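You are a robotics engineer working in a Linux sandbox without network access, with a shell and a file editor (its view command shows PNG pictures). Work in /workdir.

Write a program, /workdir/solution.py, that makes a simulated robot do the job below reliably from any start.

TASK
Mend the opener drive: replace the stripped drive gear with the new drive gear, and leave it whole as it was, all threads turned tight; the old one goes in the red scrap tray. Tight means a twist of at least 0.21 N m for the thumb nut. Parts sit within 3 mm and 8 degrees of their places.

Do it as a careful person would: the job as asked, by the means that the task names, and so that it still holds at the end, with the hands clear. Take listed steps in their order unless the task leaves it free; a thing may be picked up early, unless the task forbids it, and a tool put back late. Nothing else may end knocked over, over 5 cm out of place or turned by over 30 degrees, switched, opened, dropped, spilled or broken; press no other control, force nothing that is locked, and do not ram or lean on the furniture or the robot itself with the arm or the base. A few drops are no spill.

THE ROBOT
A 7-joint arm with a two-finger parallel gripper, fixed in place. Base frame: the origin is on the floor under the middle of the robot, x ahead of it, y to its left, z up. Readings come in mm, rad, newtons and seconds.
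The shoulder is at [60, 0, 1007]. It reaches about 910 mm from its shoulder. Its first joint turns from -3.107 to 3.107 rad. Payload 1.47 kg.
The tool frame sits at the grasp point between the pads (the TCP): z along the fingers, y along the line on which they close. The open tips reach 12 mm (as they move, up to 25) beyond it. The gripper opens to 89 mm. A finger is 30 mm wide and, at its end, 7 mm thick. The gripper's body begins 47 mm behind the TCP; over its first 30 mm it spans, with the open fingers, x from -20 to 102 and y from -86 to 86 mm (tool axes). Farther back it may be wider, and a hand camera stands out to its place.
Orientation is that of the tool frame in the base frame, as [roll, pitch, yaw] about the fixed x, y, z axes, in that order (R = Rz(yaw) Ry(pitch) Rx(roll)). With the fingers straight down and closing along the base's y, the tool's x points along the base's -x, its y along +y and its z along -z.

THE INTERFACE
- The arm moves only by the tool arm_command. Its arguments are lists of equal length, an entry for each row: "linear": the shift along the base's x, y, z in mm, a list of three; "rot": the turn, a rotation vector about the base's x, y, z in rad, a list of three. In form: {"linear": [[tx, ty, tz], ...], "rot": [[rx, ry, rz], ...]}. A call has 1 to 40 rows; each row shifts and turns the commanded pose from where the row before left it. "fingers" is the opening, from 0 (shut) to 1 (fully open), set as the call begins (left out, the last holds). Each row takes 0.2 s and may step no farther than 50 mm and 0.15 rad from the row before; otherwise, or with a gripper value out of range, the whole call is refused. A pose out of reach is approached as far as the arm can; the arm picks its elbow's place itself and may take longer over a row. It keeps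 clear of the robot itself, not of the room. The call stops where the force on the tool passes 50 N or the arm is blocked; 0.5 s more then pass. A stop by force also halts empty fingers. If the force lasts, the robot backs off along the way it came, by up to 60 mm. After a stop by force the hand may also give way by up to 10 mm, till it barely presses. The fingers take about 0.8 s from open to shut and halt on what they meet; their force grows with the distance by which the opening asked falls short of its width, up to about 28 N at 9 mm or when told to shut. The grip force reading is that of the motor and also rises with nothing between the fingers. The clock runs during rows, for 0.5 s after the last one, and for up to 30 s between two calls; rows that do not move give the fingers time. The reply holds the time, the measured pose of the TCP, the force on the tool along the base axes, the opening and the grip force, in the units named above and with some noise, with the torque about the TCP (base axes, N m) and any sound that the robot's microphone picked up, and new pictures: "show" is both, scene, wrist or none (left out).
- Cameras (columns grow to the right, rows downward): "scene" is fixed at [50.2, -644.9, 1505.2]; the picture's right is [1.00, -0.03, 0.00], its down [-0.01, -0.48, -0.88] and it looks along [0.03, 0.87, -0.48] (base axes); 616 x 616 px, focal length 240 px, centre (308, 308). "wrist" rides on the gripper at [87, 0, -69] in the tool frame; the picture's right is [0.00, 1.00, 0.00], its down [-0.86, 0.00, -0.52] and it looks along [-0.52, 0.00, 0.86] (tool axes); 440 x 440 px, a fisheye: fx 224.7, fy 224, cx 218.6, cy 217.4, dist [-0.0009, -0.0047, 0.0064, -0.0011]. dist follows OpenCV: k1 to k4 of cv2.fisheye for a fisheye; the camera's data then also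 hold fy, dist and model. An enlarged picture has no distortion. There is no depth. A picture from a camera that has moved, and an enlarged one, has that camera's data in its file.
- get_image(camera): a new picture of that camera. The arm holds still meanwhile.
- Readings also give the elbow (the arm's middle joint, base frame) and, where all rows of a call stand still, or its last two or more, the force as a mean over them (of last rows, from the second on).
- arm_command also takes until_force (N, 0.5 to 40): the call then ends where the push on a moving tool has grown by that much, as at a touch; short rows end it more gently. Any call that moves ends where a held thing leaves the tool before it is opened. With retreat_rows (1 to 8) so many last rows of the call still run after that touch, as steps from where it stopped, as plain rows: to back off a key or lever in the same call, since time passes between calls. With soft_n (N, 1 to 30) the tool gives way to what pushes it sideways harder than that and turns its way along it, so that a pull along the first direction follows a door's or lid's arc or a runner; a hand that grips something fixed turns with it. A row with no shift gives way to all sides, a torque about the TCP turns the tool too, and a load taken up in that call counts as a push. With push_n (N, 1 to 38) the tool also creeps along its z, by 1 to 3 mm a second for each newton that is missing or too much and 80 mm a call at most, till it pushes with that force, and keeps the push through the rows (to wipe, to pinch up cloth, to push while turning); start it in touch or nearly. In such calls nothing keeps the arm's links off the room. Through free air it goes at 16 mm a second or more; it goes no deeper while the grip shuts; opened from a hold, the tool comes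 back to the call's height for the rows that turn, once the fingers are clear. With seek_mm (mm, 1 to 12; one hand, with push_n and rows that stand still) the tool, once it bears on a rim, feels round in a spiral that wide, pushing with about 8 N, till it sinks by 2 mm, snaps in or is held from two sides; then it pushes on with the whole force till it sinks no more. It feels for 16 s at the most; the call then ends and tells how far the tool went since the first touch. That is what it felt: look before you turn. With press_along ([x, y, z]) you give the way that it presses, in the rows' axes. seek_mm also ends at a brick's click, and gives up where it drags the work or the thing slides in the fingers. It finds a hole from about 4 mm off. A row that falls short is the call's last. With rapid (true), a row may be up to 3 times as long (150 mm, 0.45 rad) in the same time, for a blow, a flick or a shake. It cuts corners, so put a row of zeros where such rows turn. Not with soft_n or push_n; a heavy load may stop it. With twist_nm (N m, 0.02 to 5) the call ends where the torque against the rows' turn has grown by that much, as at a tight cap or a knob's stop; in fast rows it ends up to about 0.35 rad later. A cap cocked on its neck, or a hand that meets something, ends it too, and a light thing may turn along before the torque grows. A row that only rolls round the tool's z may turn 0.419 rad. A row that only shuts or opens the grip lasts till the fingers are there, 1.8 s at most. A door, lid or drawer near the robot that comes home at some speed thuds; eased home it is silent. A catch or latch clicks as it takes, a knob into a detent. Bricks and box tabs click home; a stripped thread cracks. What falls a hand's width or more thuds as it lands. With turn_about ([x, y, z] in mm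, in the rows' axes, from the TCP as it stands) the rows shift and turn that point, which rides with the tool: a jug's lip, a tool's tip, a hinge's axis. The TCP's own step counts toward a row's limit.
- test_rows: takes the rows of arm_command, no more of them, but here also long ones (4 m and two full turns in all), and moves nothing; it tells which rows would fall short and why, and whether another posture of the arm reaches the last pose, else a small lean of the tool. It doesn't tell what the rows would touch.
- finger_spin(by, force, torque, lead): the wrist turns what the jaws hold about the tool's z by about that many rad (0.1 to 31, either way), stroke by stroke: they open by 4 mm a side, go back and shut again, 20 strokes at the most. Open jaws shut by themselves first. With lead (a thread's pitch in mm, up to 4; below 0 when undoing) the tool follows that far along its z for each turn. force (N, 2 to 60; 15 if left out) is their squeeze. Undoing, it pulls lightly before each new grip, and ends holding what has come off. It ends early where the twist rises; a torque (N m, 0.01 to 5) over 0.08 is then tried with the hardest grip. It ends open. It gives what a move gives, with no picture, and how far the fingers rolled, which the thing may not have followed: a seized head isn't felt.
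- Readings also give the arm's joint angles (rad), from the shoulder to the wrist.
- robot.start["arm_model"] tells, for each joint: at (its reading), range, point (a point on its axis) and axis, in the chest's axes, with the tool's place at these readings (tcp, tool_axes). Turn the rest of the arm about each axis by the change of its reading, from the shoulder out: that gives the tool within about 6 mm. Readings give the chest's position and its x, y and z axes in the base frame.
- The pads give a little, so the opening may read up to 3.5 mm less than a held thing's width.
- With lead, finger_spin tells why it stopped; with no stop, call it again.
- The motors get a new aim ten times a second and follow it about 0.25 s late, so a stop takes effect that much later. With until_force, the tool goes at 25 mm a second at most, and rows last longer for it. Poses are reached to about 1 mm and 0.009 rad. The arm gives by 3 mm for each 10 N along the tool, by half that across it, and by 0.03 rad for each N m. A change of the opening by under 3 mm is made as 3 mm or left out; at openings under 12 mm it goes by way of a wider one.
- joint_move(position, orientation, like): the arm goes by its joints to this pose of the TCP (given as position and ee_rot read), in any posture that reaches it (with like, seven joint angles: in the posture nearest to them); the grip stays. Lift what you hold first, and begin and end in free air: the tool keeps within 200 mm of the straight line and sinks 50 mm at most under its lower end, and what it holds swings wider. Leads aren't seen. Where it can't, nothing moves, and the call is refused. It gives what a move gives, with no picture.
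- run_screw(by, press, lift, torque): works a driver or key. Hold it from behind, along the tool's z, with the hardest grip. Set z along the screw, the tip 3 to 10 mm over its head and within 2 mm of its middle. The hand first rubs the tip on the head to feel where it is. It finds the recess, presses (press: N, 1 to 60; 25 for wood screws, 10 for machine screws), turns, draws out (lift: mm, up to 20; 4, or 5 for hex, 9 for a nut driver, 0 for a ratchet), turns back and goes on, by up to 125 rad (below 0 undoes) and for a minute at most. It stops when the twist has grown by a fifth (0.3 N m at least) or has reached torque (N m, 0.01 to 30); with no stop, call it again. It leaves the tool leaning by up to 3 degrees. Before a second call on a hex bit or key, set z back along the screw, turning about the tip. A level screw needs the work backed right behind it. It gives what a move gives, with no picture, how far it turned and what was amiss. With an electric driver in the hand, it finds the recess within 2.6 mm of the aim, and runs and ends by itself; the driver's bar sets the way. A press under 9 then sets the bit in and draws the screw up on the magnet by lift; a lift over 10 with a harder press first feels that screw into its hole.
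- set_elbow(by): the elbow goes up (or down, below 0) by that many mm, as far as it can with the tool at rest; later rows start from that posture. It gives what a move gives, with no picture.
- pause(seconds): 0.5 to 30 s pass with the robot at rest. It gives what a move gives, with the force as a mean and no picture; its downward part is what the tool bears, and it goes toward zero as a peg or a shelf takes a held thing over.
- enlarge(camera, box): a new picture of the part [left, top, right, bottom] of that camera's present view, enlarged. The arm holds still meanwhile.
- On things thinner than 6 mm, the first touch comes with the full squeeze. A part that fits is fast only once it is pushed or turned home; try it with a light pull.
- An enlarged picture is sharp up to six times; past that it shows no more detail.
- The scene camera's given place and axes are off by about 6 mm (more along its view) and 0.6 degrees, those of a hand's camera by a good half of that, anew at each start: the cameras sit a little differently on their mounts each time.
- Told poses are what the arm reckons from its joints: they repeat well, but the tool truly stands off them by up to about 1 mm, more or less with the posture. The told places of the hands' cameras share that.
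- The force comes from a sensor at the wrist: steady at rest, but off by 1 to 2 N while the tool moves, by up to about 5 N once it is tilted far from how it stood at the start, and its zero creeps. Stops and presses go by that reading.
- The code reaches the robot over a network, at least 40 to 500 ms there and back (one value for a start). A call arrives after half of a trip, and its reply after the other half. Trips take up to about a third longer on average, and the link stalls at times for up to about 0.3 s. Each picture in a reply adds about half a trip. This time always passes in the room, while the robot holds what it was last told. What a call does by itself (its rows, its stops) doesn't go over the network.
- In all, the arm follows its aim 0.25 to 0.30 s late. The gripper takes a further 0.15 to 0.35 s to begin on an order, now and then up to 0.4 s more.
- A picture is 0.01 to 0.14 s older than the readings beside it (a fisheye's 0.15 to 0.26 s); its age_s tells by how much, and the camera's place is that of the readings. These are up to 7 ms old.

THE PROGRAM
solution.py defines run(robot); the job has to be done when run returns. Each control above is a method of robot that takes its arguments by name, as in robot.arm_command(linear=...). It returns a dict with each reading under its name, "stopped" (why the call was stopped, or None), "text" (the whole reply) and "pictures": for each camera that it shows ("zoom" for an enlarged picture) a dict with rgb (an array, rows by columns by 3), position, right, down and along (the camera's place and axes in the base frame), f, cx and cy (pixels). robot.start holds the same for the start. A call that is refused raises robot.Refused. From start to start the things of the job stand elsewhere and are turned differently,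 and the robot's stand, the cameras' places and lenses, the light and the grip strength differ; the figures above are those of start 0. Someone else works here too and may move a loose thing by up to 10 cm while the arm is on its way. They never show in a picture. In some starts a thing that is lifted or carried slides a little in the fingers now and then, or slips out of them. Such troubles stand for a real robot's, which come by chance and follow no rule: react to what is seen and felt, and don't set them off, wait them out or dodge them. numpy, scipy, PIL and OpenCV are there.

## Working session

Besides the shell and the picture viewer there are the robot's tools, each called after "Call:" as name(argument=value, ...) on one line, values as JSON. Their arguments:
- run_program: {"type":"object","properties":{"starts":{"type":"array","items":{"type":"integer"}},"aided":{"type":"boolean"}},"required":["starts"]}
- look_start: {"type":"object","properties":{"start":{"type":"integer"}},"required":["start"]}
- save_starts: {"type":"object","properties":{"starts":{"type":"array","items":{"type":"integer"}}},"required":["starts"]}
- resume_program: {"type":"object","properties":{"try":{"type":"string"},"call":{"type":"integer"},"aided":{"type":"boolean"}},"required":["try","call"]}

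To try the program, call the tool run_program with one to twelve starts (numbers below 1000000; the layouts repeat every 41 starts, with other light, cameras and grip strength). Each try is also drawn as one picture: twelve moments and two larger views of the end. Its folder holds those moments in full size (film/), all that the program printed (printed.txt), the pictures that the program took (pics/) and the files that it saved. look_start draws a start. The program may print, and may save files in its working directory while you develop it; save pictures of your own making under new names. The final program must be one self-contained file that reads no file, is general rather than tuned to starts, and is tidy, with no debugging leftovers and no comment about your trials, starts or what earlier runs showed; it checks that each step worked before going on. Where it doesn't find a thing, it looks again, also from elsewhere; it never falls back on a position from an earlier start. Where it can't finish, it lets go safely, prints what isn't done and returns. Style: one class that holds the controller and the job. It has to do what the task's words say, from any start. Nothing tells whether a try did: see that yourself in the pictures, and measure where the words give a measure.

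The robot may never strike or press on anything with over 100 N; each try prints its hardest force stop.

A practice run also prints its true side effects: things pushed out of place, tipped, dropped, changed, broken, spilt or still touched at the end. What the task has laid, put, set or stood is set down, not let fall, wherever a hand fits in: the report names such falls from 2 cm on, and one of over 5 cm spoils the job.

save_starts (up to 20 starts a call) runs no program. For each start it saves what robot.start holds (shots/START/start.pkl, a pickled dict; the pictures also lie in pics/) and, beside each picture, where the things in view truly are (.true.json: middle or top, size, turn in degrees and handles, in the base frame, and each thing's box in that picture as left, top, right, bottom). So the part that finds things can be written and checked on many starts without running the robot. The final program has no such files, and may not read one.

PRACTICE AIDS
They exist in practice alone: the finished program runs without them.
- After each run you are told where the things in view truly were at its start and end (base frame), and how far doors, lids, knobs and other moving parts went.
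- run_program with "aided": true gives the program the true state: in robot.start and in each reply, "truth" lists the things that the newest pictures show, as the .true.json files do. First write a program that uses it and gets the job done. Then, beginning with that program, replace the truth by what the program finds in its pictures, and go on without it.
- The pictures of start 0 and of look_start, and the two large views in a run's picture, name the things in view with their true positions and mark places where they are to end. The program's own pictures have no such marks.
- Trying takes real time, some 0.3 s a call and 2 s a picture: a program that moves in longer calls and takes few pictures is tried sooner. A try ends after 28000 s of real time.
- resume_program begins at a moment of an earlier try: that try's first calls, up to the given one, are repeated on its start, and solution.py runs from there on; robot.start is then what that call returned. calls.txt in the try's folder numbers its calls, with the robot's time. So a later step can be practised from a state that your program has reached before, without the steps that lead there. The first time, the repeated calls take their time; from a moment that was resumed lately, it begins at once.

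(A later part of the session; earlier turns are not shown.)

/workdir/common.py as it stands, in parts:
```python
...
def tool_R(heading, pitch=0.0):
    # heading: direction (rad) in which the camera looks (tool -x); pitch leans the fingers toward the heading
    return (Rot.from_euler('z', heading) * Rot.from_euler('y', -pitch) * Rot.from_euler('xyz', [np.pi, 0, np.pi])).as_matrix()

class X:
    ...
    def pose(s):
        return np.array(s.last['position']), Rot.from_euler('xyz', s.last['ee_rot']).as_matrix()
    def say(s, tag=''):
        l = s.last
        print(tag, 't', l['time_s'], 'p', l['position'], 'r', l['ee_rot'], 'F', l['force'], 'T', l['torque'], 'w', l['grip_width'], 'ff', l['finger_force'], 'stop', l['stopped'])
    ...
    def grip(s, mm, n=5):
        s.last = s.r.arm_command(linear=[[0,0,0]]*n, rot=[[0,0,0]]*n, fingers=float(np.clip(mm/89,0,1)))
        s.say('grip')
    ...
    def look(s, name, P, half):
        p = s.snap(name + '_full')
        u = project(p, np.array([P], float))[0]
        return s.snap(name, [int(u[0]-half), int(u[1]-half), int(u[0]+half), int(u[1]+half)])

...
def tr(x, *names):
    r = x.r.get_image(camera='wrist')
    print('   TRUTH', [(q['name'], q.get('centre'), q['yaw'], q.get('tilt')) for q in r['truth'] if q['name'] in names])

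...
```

View /workdir/pics/m.png

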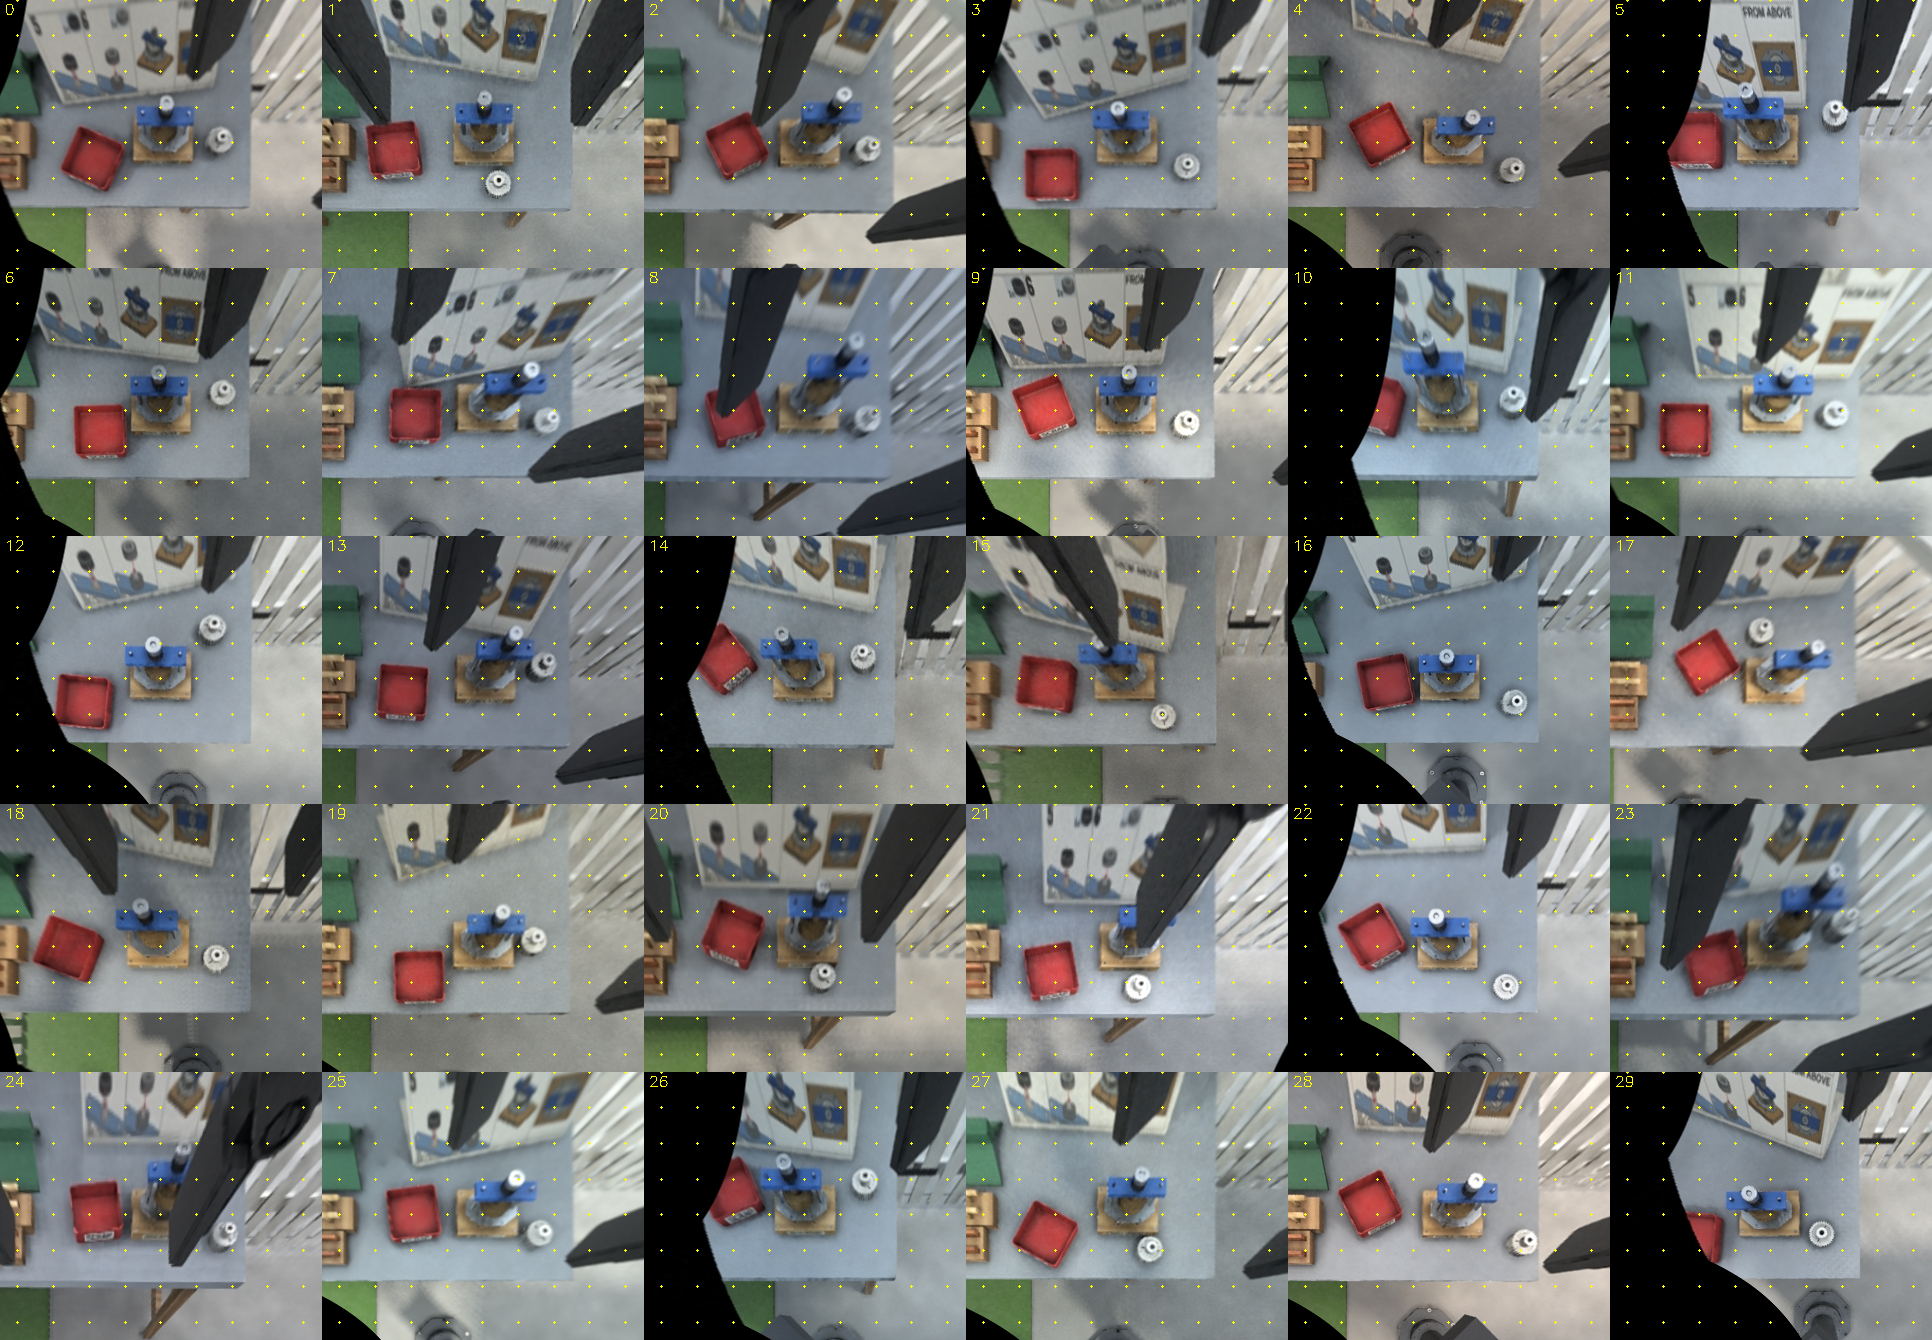

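```bash
cd /workdir; cat common.py > solution.py; cat >> solution.py <<'E'

def run(robot):
    x = X(robot)
    R = tool_R(-np.pi/2)
    x.last = robot.joint_move(position=[560,10,980], orientation=Rot.from_matrix(R).as_euler('xyz').tolist(), like=[0,0.3,0,1.4,0,1.4,-1.57])
    print(x.last['text'])
    cmd = np.array([560,10,980.]); CR = R
    rng = np.random.default_rng(0)
    def mv(d, w=(0,0,0), n=1, still=0, **kw):
        nonlocal cmd, CR
        t0=x.last['time_s']
        x.last = robot.arm_command(linear=[(np.array(d,float)/n).tolist()]*n + [[0,0,0]]*still, rot=[(np.array(w,float)/n).tolist()]*n + [[0,0,0]]*still, **kw)
        cmd = cmd + d; CR = Rot.from_rotvec(w).as_matrix() @ CR
        p, Rm = x.pose()
        print(np.round(d,2), np.round(w,3), n, still, 'err', np.round(p-cmd,2), np.round(1000*Rot.from_matrix(Rm@CR.T).as_rotvec(),1), 'dt', round(x.last['time_s']-t0,1))
    for i in range(3): mv(np.zeros(3))
    for s in (0.2, 0.5, 1, 2, 5, 10, 30):
        for i in range(4):
            d = rng.normal(size=3); d *= s/np.linalg.norm(d)
            mv(d, still=2)
    for i in range(6): mv(np.array([0,0,-4.]), n=2)
    for i in range(3): mv(np.array([0,0,20.]), n=20)
    for i in range(3): mv(np.array([0,0,-20.]), n=10, until_force=5)
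    for s in (0.002,0.005,0.01,0.05):
        for i in range(3):
            d = rng.normal(size=3); d *= s/np.linalg.norm(d)
            mv(np.zeros(3), d, still=2)
    mv(np.zeros(3), (0,0,0.4), n=1)
    print(x.last['text'])
    for i in range(4):
        mv(np.zeros(3), (0,0,-1.), n=8)
        print(x.last['joint angles'])
    for i in range(2):
        mv(np.zeros(3), (0,0,1.6), n=4)
        print(x.last['joint angles'])
    for i in range(3):
        r = robot.get_image(camera='wrist'); c=r['pictures']['wrist']; p,Rm=x.pose()
        print(r.keys(), Rm.T@(c['position']-p), Rm.T@c['right'], Rm.T@c['along'])
    r = robot.enlarge(camera='wrist', box=[150,150,250,250]); print(r['text'], {k:v for k,v in r['pictures']['zoom'].items() if k!='rgb'})
    r = robot.enlarge(camera='wrist', box=[20,20,420,420]); print(r['text'], {k:v for k,v in r['pictures']['zoom'].items() if k!='rgb'})
    r = robot.enlarge(camera='wrist', box=[120,170,320,270]); print(r['text'], {k:(v if k!='rgb' else v.shape) for k,v in r['pictures']['zoom'].items()})
E
```

```text
(no output)
```

Call:
run_program(starts=[1])

```text
start 1: the program ran to its end; ended at 94 s after 69 calls; force stops 0; side effects: none; picture: runs/012_start1/film.png
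truly, at the start (base frame, mm): new drive gear middle [530.0, -29.0, 758.0], turned 78.0 degrees; shaft bracket middle [650.0, 10.0, 830.0], turned -90.0 degrees; limit gear middle [650.0, 10.0, 844.0], turned -90.0 degrees; thumb nut middle [650.0, 10.0, 858.0], turned -90.0 degrees; stripped drive gear middle [650.0, 10.0, 804.0], turned -90.0 degrees; scrap top [618.0, 247.0, 744.0], turned -84.0 degrees
truly, at the end (base frame, mm): new drive gear middle [530.0, -29.0, 758.0], turned 78.0 degrees; shaft bracket middle [650.0, 10.0, 830.0], turned -90.0 degrees; limit gear middle [650.0, 10.0, 844.0], turned -90.0 degrees; thumb nut middle [650.0, 10.0, 858.0], turned -90.0 degrees; stripped drive gear middle [650.0, 10.0, 804.0], turned -90.0 degrees; scrap top [618.0, 247.0, 744.0], turned -84.0 degrees; red scrap tray middle [618.0, 247.0, 755.0], turned -84.0 degrees
1, 0.0]
grip_width: 88.8
finger_force: 0.0
joint angles: [-0.009, -0.037, 0.024, 2.012, 0.056, 1.166, -2.107]
elbow: [102.0, 0.9, 1302.0]
joints allow a turn about the tool's z of: [5.061, -0.873]
chest position: [0.2, -0.2, 1007.1]
chest axes: [[1.0, 0.0, 0.0], [0.0, 1.0, 0.0], [0.0, 0.0, 1.0]]
[0. 0. 0.] [ 0.  0. -1.] 8 0 err [-0.31 -0.43 -0.66] [ 1.8 -1.9 -4.1] dt 2.2
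[-0.026, -0.066, 0.051, 2.053, 0.033, 1.114, -1.084]
[0. 0. 0.] [ 0.  0. -1.] 8 0 err [-0.21  0.17 -0.46] [ 1.6 -4.3 -2. ] dt 2.2
[-0.047, -0.068, 0.093, 2.056, -0.016, 1.11, -0.044]
[0. 0. 0.] [ 0.  0. -1.] 8 0 err [ 0.19  0.47 -0.16] [-2. -3.  1.] dt 2.2
[-0.061, -0.037, 0.122, 2.012, -0.049, 1.161, 0.979]
[0. 0. 0.] [ 0.  0. -1.] 8 0 err [-0.11 -0.23 -0.26] [-2.7 -0.3 -2. ] dt 2.3
[-0.07, -0.005, 0.124, 1.967, -0.033, 1.215, 1.967]
[0. 0. 0.] [0.  0.  1.6] 4 0 err [-0.41  0.07 -0.26] [-0.4  1.8  6.9] dt 1.4
[-0.045, -0.056, 0.098, 2.039, -0.033, 1.131, 0.361]
[0. 0. 0.] [0.  0.  1.6] 4 0 err [-0.21  0.67 -0.16] [-0.8 -0.7  1.9] dt 1.4
[-0.003, -0.059, 0.03, 2.044, 0.035, 1.122, -1.29]
dict_keys(['stopped', 'text', 'taken', 'pictures']) [ 86.57969996   0.11601426 -70.09587788] [-4.81018085e-04  1.00000478e+00 -6.47849616e-04] [-5.17762487e-01  2.69909117e-04  8.55528062e-01]
dict_keys(['stopped', 'text', 'taken', 'pictures']) [ 86.48336414   0.14265578 -70.0989827 ] [-7.00226640e-04  9.99961708e-01 -6.57465130e-04] [-5.17789024e-01  1.73554606e-04  8.55524656e-01]
dict_keys(['stopped', 'text', 'taken', 'pictures']) [ 86.17763165   0.5382854  -70.10118439] [ 2.53281398e-03  1.00000793e+00 -7.30350314e-04] [-0.51772324  0.00191815  0.85557014]
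4.14 times; it has an f, cx and cy of its own {'position': array([ 544.9,   99.1, 1065.2]), 'right': array([ 0.964 , -0.2648,  0.0254]), 'down': array([-0.2436, -0.8404,  0.484 ]), 'along': array([-0.1069, -0.4728, -0.8747]), 'f': 930.8, 'cx': 303.8, 'cy': 298.7, 'age_s': 0.216}
0.46 times; it has an f, cx and cy of its own {'position': array([ 545. ,   99. , 1065.2]), 'right': array([ 0.9638, -0.2654,  0.0254]), 'down': array([-0.2442, -0.8403,  0.484 ]), 'along': array([-0.1072, -0.4727, -0.8747]), 'f': 102.6, 'cx': 219.8, 'cy': 219.8, 'age_s': 0.226}
2.01 times; it has an f, cx and cy of its own {'position': array([ 545. ,   99. , 1065.2]), 'right': array([ 0.9637, -0.2657,  0.0254]), 'down': array([-0.2445, -0.8402,  0.484 ]), 'along': array([-0.1073, -0.4727, -0.8747]), 'f': 451.4, 'cx': 216.3, 'cy': 213.8, 'age_s': 0.212, 'rgb': (440, 440, 3)}
```

```bash
cd /workdir; head -75 runs/012_start1/printed.txt
```

```text
time_s: 2.5
position: [560.4, 10.0, 979.0]
ee_rot: [3.142, 0.002, 1.572]
force: [-0.1, -0.5, 0.3]
torque: [0.06, -0.01, -0.01]
grip_width: 88.8
finger_force: 0.1
joint angles: [-0.026, 0.094, 0.049, 1.894, -0.007, 1.154, -1.546]
elbow: [140.1, -0.1, 1294.2]
chest position: [0.2, -0.2, 1007.1]
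chest axes: [[1.0, 0.0, 0.0], [0.0, 1.0, 0.0], [0.0, 0.0, 1.0]]
[0. 0. 0.] [0 0 0] 1 0 err [0.2 0.1 0.2] [-2.  -1.6  1.2] dt 0.8
[0. 0. 0.] [0 0 0] 1 0 err [0.2 0.1 0.1] [-2.   0.4  1.2] dt 0.8
[0. 0. 0.] [0 0 0] 1 0 err [0.2 0.1 0.1] [-2.   0.4  1.2] dt 0.8
[ 0.04 -0.04  0.19] [0 0 0] 1 2 err [ 0.16  0.14 -0.09] [-2.   0.4  1.2] dt 1.2
[ 0.03 -0.16  0.11] [0 0 0] 1 2 err [ 0.13  0.3  -0.2 ] [-2.   0.4  1.2] dt 1.2
[ 0.15  0.11 -0.08] [0 0 0] 1 2 err [-0.02  0.2  -0.12] [-2.   0.4  1.2] dt 1.3
[-0.18 -0.09  0.01] [0 0 0] 1 2 err [ 0.16  0.28 -0.13] [-2.   0.4  1.2] dt 1.2
[-0.44 -0.04 -0.24] [0 0 0] 1 2 err [-0.4  -0.67  0.11] [-2.   0.4  1.2] dt 1.2
[-0.38 -0.28 -0.16] [0 0 0] 1 2 err [ 0.08 -0.29  0.27] [-2.   0.4  1.2] dt 1.2
[ 0.18  0.46 -0.06] [0 0 0] 1 2 err [-0.1  -0.75  0.33] [-2.   0.4  1.2] dt 1.2
[ 0.44 -0.21  0.11] [0 0 0] 1 2 err [-0.54 -0.64  0.21] [-2.   0.4  1.2] dt 1.2
[ 0.77  0.08 -0.63] [0 0 0] 1 2 err [-0.51  0.08 -0.25] [-2.   0.4  1.2] dt 1.2
[-0.88 -0.43  0.21] [0 0 0] 1 2 err [-0.53 -0.09 -0.36] [-2.   0.4  1.2] dt 1.3
[-0.97 -0.2  -0.15] [0 0 0] 1 2 err [-0.27 -0.29 -0.41] [-2.   0.4  1.2] dt 1.2
[0.79 0.31 0.52] [0 0 0] 1 2 err [ 0.14 -0.    0.37] [-2.  -1.6  1.2] dt 1.2
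[-1.27 -0.25  1.52] [0 0 0] 1 2 err [-0.39  0.45 -0.15] [-2.   0.4  1.2] dt 1.2
[ 1.21 -1.02  1.23] [0 0 0] 1 2 err [-0.2  -0.23 -0.28] [-2.   0.4  1.2] dt 1.2
[1.71 0.99 0.34] [0 0 0] 1 2 err [-0.3   0.18 -0.51] [-2.   0.4  1.2] dt 1.2
[-0.25  1.18  1.59] [0 0 0] 1 2 err [-0.55 -0.2   0.09] [-2.   0.4  1.2] dt 1.3
[3.99 2.91 0.79] [0 0 0] 1 2 err [-0.14 -0.31  0.  ] [-2.   0.4  1.2] dt 1.2
[-4.39 -0.02  2.39] [0 0 0] 1 2 err [-0.54  0.   -0.18] [-2.   0.4  1.2] dt 1.2
[-4.55  1.4   1.52] [0 0 0] 1 2 err [ 0.11  0.   -0.5 ] [-2.  -1.6  1.2] dt 1.2
[ 2.28 -3.88 -2.17] [0 0 0] 1 2 err [-0.57 -0.01 -0.33] [-2.   0.4  1.2] dt 1.2
[-2.04 -5.46  8.12] [0 0 0] 1 2 err [-0.83  0.45 -0.06] [-2.   0.4  1.2] dt 1.2
[-7.64  5.07 -3.99] [0 0 0] 1 2 err [-0.09 -0.12 -0.67] [-2.  -1.6  1.2] dt 1.3
[7.34 6.12 2.94] [0 0 0] 1 2 err [-0.13 -0.04 -0.21] [-2.  -1.6  1.2] dt 1.2
[-9.55  0.23  2.96] [0 0 0] 1 2 err [ 0.02  0.13 -0.57] [-2.   0.4  1.2] dt 1.2
[13.88 -8.54 25.19] [0 0 0] 1 2 err [-0.36  0.18 -0.36] [-2.   0.4  1.2] dt 1.2
[-22.66 -11.35  16.05] [0 0 0] 1 2 err [-0.2   0.43 -0.81] [-2.   0.4  1.2] dt 1.2
[ 0.73 29.86  2.81] [0 0 0] 1 2 err [-0.33 -0.03 -0.52] [-1.  -1.6  3.2] dt 1.2
[-14.43  -8.6  -24.86] [0 0 0] 1 2 err [-0.61  0.17 -0.16] [-2.   0.4  2.2] dt 1.3
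[ 0.  0. -4.] [0 0 0] 2 0 err [-0.41  0.17 -0.56] [-2.   0.4  2.2] dt 1.0
[ 0.  0. -4.] [0 0 0] 2 0 err [-0.51  0.17 -0.16] [-2.   0.4  2.2] dt 1.0
[ 0.  0. -4.] [0 0 0] 2 0 err [-0.41  0.17 -0.26] [-2.   0.4  2.2] dt 1.0
[ 0.  0. -4.] [0 0 0] 2 0 err [-0.41  0.17 -0.56] [-2.   0.4  2.2] dt 1.0
[ 0.  0. -4.] [0 0 0] 2 0 err [-0.61  0.47 -0.46] [-2.   0.4  2.2] dt 1.0
[ 0.  0. -4.] [0 0 0] 2 0 err [-0.51  0.27 -0.06] [-2.   0.4  2.2] dt 1.0
[ 0.  0. 20.] [0 0 0] 20 0 err [-0.61  0.27 -0.06] [-2.  -1.6  2.2] dt 4.6
[ 0.  0. 20.] [0 0 0] 20 0 err [-0.31  0.17 -0.26] [-2.  -1.6  2.2] dt 4.7
[ 0.  0. 20.] [0 0 0] 20 0 err [-0.51 -0.23 -0.66] [-2.  -1.6  2.2] dt 4.6
[  0.   0. -20.] [0 0 0] 10 0 err [-0.31 -0.33 -0.16] [-2.   0.4  2.2] dt 2.6
[  0.   0. -20.] [0 0 0] 10 0 err [-0.31 -0.13 -0.36] [-2.   0.4  2.2] dt 2.6
[  0.   0. -20.] [0 0 0] 10 0 err [-0.11 -0.13 -0.96] [-2.   0.4  2.2] dt 2.6
[0. 0. 0.] [-0.002  0.001  0.001] 1 2 err [-0.11 -0.13 -0.66] [-0.3 -0.4  1.4] dt 1.2
[0. 0. 0.] [ 0.001 -0.001  0.001] 1 2 err [-0.11 -0.13 -0.76] [-1.5  0.3 -0. ] dt 1.3
[0. 0. 0.] [-0.     0.002 -0.001] 1 2 err [-0.11 -0.13 -0.76] [-1.1 -1.6  0.5] dt 1.2
[0. 0. 0.] [-0.003  0.001  0.004] 1 2 err [-0.11 -0.13 -0.76] [ 1.7 -2.6 -3.5] dt 1.2
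[0. 0. 0.] [ 0.001 -0.002 -0.005] 1 2 err [-0.11 -0.13 -0.76] [ 1.2 -0.6  1. ] dt 1.2
[0. 0. 0.] [-0.004  0.001  0.003] 1 2 err [-0.11 -0.13 -0.76] [ 5.1 -2.  -1.7] dt 1.2
[0. 0. 0.] [-0.001 -0.008  0.006] 1 2 err [-0.21 -0.03 -0.76] [-0.7 -0.4  0.1] dt 1.2
[0. 0. 0.] [-0.008 -0.004  0.004] 1 2 err [-0.31  0.07 -0.76] [ 0.4 -1.  -3.8] dt 1.2
[0. 0. 0.] [-0.01   0.002 -0.002] 1 2 err [-0.21  0.17 -0.76] [-2.1 -0.7 -1.3] dt 1.2
[0. 0. 0.] [ 0.023 -0.016  0.042] 1 2 err [-0.51 -0.23 -0.66] [ 1.  -2.3 -0.9] dt 1.3
[0. 0. 0.] [ 0.02  -0.022  0.041] 1 2 err [-0.51 -0.03 -0.56] [-5.  -2.8 -1.5] dt 1.2
[0. 0. 0.] [0.023 0.026 0.036] 1 2 err [-0.61 -0.03 -0.36] [ 4.6 -1.3 -0.1] dt 1.2
[0. 0. 0.] [0.  0.  0.4] 1 0 err [-0.41 -0.03 -0.16] [ 4.5 -3.   0.8] dt 0.8
time_s: 82.1
position: [523.5, 18.1, 992.1]
ee_rot: [3.113, -0.042, 2.101]
force: [0.0, 0.0, 0.0]
torque: [0.0, 0.01, 0.0]
grip_width: 88.8
finger_force: 0.0
joint angles: [-0.009, -0.037, 0.024, 2.012, 0.056, 1.166, -2.107]
```

```bash
cd /workdir; cat > mech.py <<'E'
Z=np.array([0,0,1.])
class M(X):
    def init(s):
        s.cmd, s.CR = s.pose()
    def rows(s, lin, rot, tag='', **kw):
        s.last = s.r.arm_command(linear=np.array(lin,float).tolist(), rot=np.array(rot,float).tolist(), **kw)
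        if s.last['stopped']:
            p,R = s.pose(); tot=np.sum(lin,0); L=np.linalg.norm(tot)
            if L>1e-6: s.cmd = s.cmd + tot/L*((p-s.cmd)@tot/L)
            w=np.sum(rot,0); L=np.linalg.norm(w)
            if L>1e-6: s.CR = Rot.from_rotvec(w/L*(Rot.from_matrix(R@s.CR.T).as_rotvec()@w/L)).as_matrix()@s.CR
        else:
            s.cmd = s.cmd+np.sum(lin,0)
            for w in rot: s.CR = Rot.from_rotvec(w).as_matrix()@s.CR
        if tag: s.say(tag)
        return s.last
    def to(s, p, R=None, step=30, tag='to', **kw):
        R = s.CR if R is None else R
        d=np.array(p,float)-s.cmd; w=Rot.from_matrix(R@s.CR.T).as_rotvec()
        n=int(min(40,max(1,np.ceil(np.linalg.norm(d)/step),np.ceil(np.linalg.norm(w)/0.13))))
        return s.rows([d/n]*n,[w/n]*n,tag,**kw)
    def roll(s, a, dz=0, step=0.3, tag='roll', **kw):
        n=int(np.ceil(abs(a)/step))
        return s.rows([Z*dz/n]*n,[Z*a/n]*n,tag,**kw)
    def q7(s): return s.last['joint angles'][6]
E
cat common.py mech.py > solution.py; cat >> solution.py <<'E'

def run(robot):
    x = M(robot)
    R = tool_R(-np.pi/2)
    C = np.array([650.,10,0])
    x.last = robot.joint_move(position=[650,10,980], orientation=Rot.from_matrix(R).as_euler('xyz').tolist(), like=[0,0.3,0,1.4,0,1.4,-1.57])
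    x.cmd=np.array([650,10,980.]); x.CR=R
    x.grip(42)
    x.roll(x.q7()-2.0)
    x.to(C+Z*878.5)
    z=878.5
    x.grip(0)
    for i in range(5): x.roll(0.03, step=0.03)
    for k in range(14):
        x.rows([Z*1.],[Z*0],'pull')
        a=x.q7()+2.0
        x.roll(a, a*1.5/2/np.pi, twist_nm=0.25)
        z+=a*1.5/2/np.pi
        tr(x,'thumb nut')
        x.to(x.cmd+Z*3, step=0.5, until_force=4, tag='test')
        if not x.last['stopped'] and x.last['force'][2]>-2.5: break
        x.grip(42)
        x.to(C+Z*z)
        x.roll(x.q7()-2.0, step=0.4)
        x.grip(0)
    x.to(x.cmd+Z*20)
    x.roll(x.q7()+1.57)
    def park(name, xy, z, w):
        x.to(C+Z*905, R)
        x.to([*xy, 905], R)
        x.to([*xy, z+8], R)
        x.to([*xy, z-6], step=1, until_force=3)
        x.grip(w)
        x.to([*xy, 905], R)
    def take(p, w, R=R):
        x.grip(w+12)
        x.to([p[0],p[1],905], R)
        x.to(p, R)
        x.grip(0)
        x.to(np.array([p[0],p[1],905]), step=4)
    park('nut', (505,60), 766, 44)
    take(C+Z*863, 32)
    park('limit', (505,110), 766, 46)
    take(C+Z*850.5, 36)
    park('bracket', (640,-170) , 765, 50)
    take(C+Z*852, 22)
    park('bush', (505,160), 768, 36)
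    take(C+Z*835, 28)
    x.to(C+Z*935)
    x.to([618,247,935], R)
    x.to([618,247,805], R)
    x.to([618,247,785], step=1, until_force=3)
    x.grip(44)
    x.to([618,247,905], R)
    take(np.array([530,-29,789.]), 28, tool_R(np.radians(78-180)))
    x.to([530,-29,935])
    x.to(C+Z*935, R)
    x.look('gear_hand', x.pose()[0]-Z*25, 90)
E
```

```text
(no output)
```

Call:
run_program(starts=[1], aided=true)

```text
start 1: the program ran to its end; ended at 289 s after 155 calls; force stops 0; side effects: og gear is still touched; picture: runs/013_start1/film.png
truly, at the start (base frame, mm): new drive gear middle [530.0, -29.0, 758.0], turned 78.0 degrees; shaft bracket middle [650.0, 10.0, 830.0], turned -90.0 degrees; limit gear middle [650.0, 10.0, 844.0], turned -90.0 degrees; thumb nut middle [650.0, 10.0, 858.0], turned -90.0 degrees; stripped drive gear middle [650.0, 10.0, 804.0], turned -90.0 degrees; scrap top [618.0, 247.0, 744.0], turned -84.0 degrees
truly, at the end (base frame, mm): new drive gear middle [650.0, 10.0, 905.0], turned 90.0 degrees; bronze bushing middle [505.0, 161.0, 747.0], turned -98.0 degrees; shaft bracket middle [641.0, -170.0, 745.0], turned -90.0 degrees; limit gear middle [505.0, 111.0, 748.0], turned -90.0 degrees; thumb nut middle [505.0, 60.0, 746.0], turned 107.0 degrees; stripped drive gear middle [618.0, 248.0, 762.0], turned -90.0 degrees; scrap top [618.0, 247.0, 744.0], turned -84.0 degrees; red scrap tray middle [618.0, 247.0, 755.0], turned -84.0 degrees; leaflet middle [949.0, 56.0, 873.0], turned -100.0 degrees
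None
to t 247.9 p [504.5, 159.9, 904.9] r [3.14, 0.0, 1.574] F [0.2, 0.1, -0.3] T [-0.02, 0.04, -0.01] w 35.6 ff 0.1 stop None
grip t 249.9 p [504.7, 159.8, 905.0] r [3.14, 0.0, 1.574] F [-0.2, 0.0, -0.3] T [0.0, -0.02, -0.01] w 39.6 ff 0.0 stop None
to t 251.9 p [649.7, 9.6, 905.6] r [-3.141, 0.0, 1.574] F [-0.4, 0.0, 0.2] T [0.0, -0.05, 0.0] w 39.6 ff 0.0 stop None
to t 253.1 p [650.2, 9.8, 835.7] r [3.14, 0.002, 1.574] F [0.0, -0.2, 0.1] T [0.03, -0.01, 0.0] w 39.6 ff 0.0 stop None
grip t 255.1 p [649.9, 10.2, 835.2] r [-3.141, 0.002, 1.574] F [-0.4, -0.1, -0.2] T [0.0, -0.03, 0.01] w 28.0 ff 27.9 stop None
to t 259.3 p [649.6, 10.1, 905.8] r [3.14, 0.0, 1.574] F [-0.4, 0.2, -0.9] T [-0.03, -0.04, 0.0] w 28.0 ff 28.1 stop None
to t 260.3 p [649.2, 10.1, 935.9] r [-3.141, 0.0, 1.574] F [-0.5, 0.1, -1.0] T [-0.02, -0.06, 0.0] w 28.0 ff 27.5 stop None
to t 262.5 p [618.2, 246.4, 935.0] r [3.142, 0.004, 1.572] F [-0.1, -0.3, -1.0] T [0.02, -0.01, 0.01] w 28.0 ff 27.9 stop None
to t 264.1 p [618.3, 247.0, 806.0] r [3.138, 0.0, 1.574] F [-0.4, -0.2, -0.8] T [0.03, -0.06, 0.01] w 28.0 ff 28.0 stop None
to t 267.8 p [618.6, 246.8, 792.9] r [3.14, 0.002, 1.574] F [-0.1, 0.1, 0.0] T [0.03, -0.06, 0.0] w 28.0 ff 27.6 stop stopped in row 16: the force on the tool changed by as much as was asked; the commanded pose now lies on the row's line, as far along as the tool got
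grip t 270.1 p [618.3, 247.1, 793.0] r [3.14, 0.002, 1.574] F [-0.4, 0.0, -0.3] T [0.0, -0.05, 0.0] w 44.0 ff 0.1 stop None
to t 271.5 p [617.8, 246.8, 904.6] r [3.14, 0.0, 1.574] F [-0.2, 0.0, -0.6] T [-0.01, -0.02, 0.0] w 44.0 ff 0.1 stop None
grip t 273.5 p [618.1, 246.9, 905.0] r [3.14, 0.0, 1.574] F [-0.4, -0.1, -0.1] T [0.01, -0.06, 0.0] w 40.0 ff 0.1 stop None
to t 276.2 p [529.5, -29.9, 905.1] r [3.142, 0.0, 1.358] F [-0.4, 0.3, 0.2] T [-0.05, -0.05, -0.01] w 40.0 ff 0.1 stop None
to t 277.7 p [530.3, -29.0, 788.6] r [-3.14, 0.0, 1.359] F [-0.5, -0.1, -0.2] T [0.01, -0.07, 0.01] w 40.0 ff 0.0 stop None
grip t 279.7 p [529.6, -28.8, 788.8] r [-3.142, 0.0, 1.359] F [-0.6, 0.1, 0.0] T [-0.01, -0.06, 0.01] w 28.0 ff 27.8 stop None
to t 286.1 p [530.2, -29.1, 905.1] r [-3.142, 0.0, 1.359] F [-0.5, -0.2, -1.1] T [0.03, -0.07, 0.0] w 28.0 ff 27.7 stop None
to t 286.9 p [528.9, -29.1, 934.6] r [-3.14, 0.0, 1.359] F [0.1, 0.1, -1.1] T [-0.01, 0.03, 0.01] w 28.0 ff 27.3 stop None
to t 288.5 p [649.4, 10.1, 934.6] r [3.138, 0.002, 1.569] F [-0.4, 0.0, -1.0] T [0.0, -0.06, 0.0] w 28.0 ff 27.5 stop None
```

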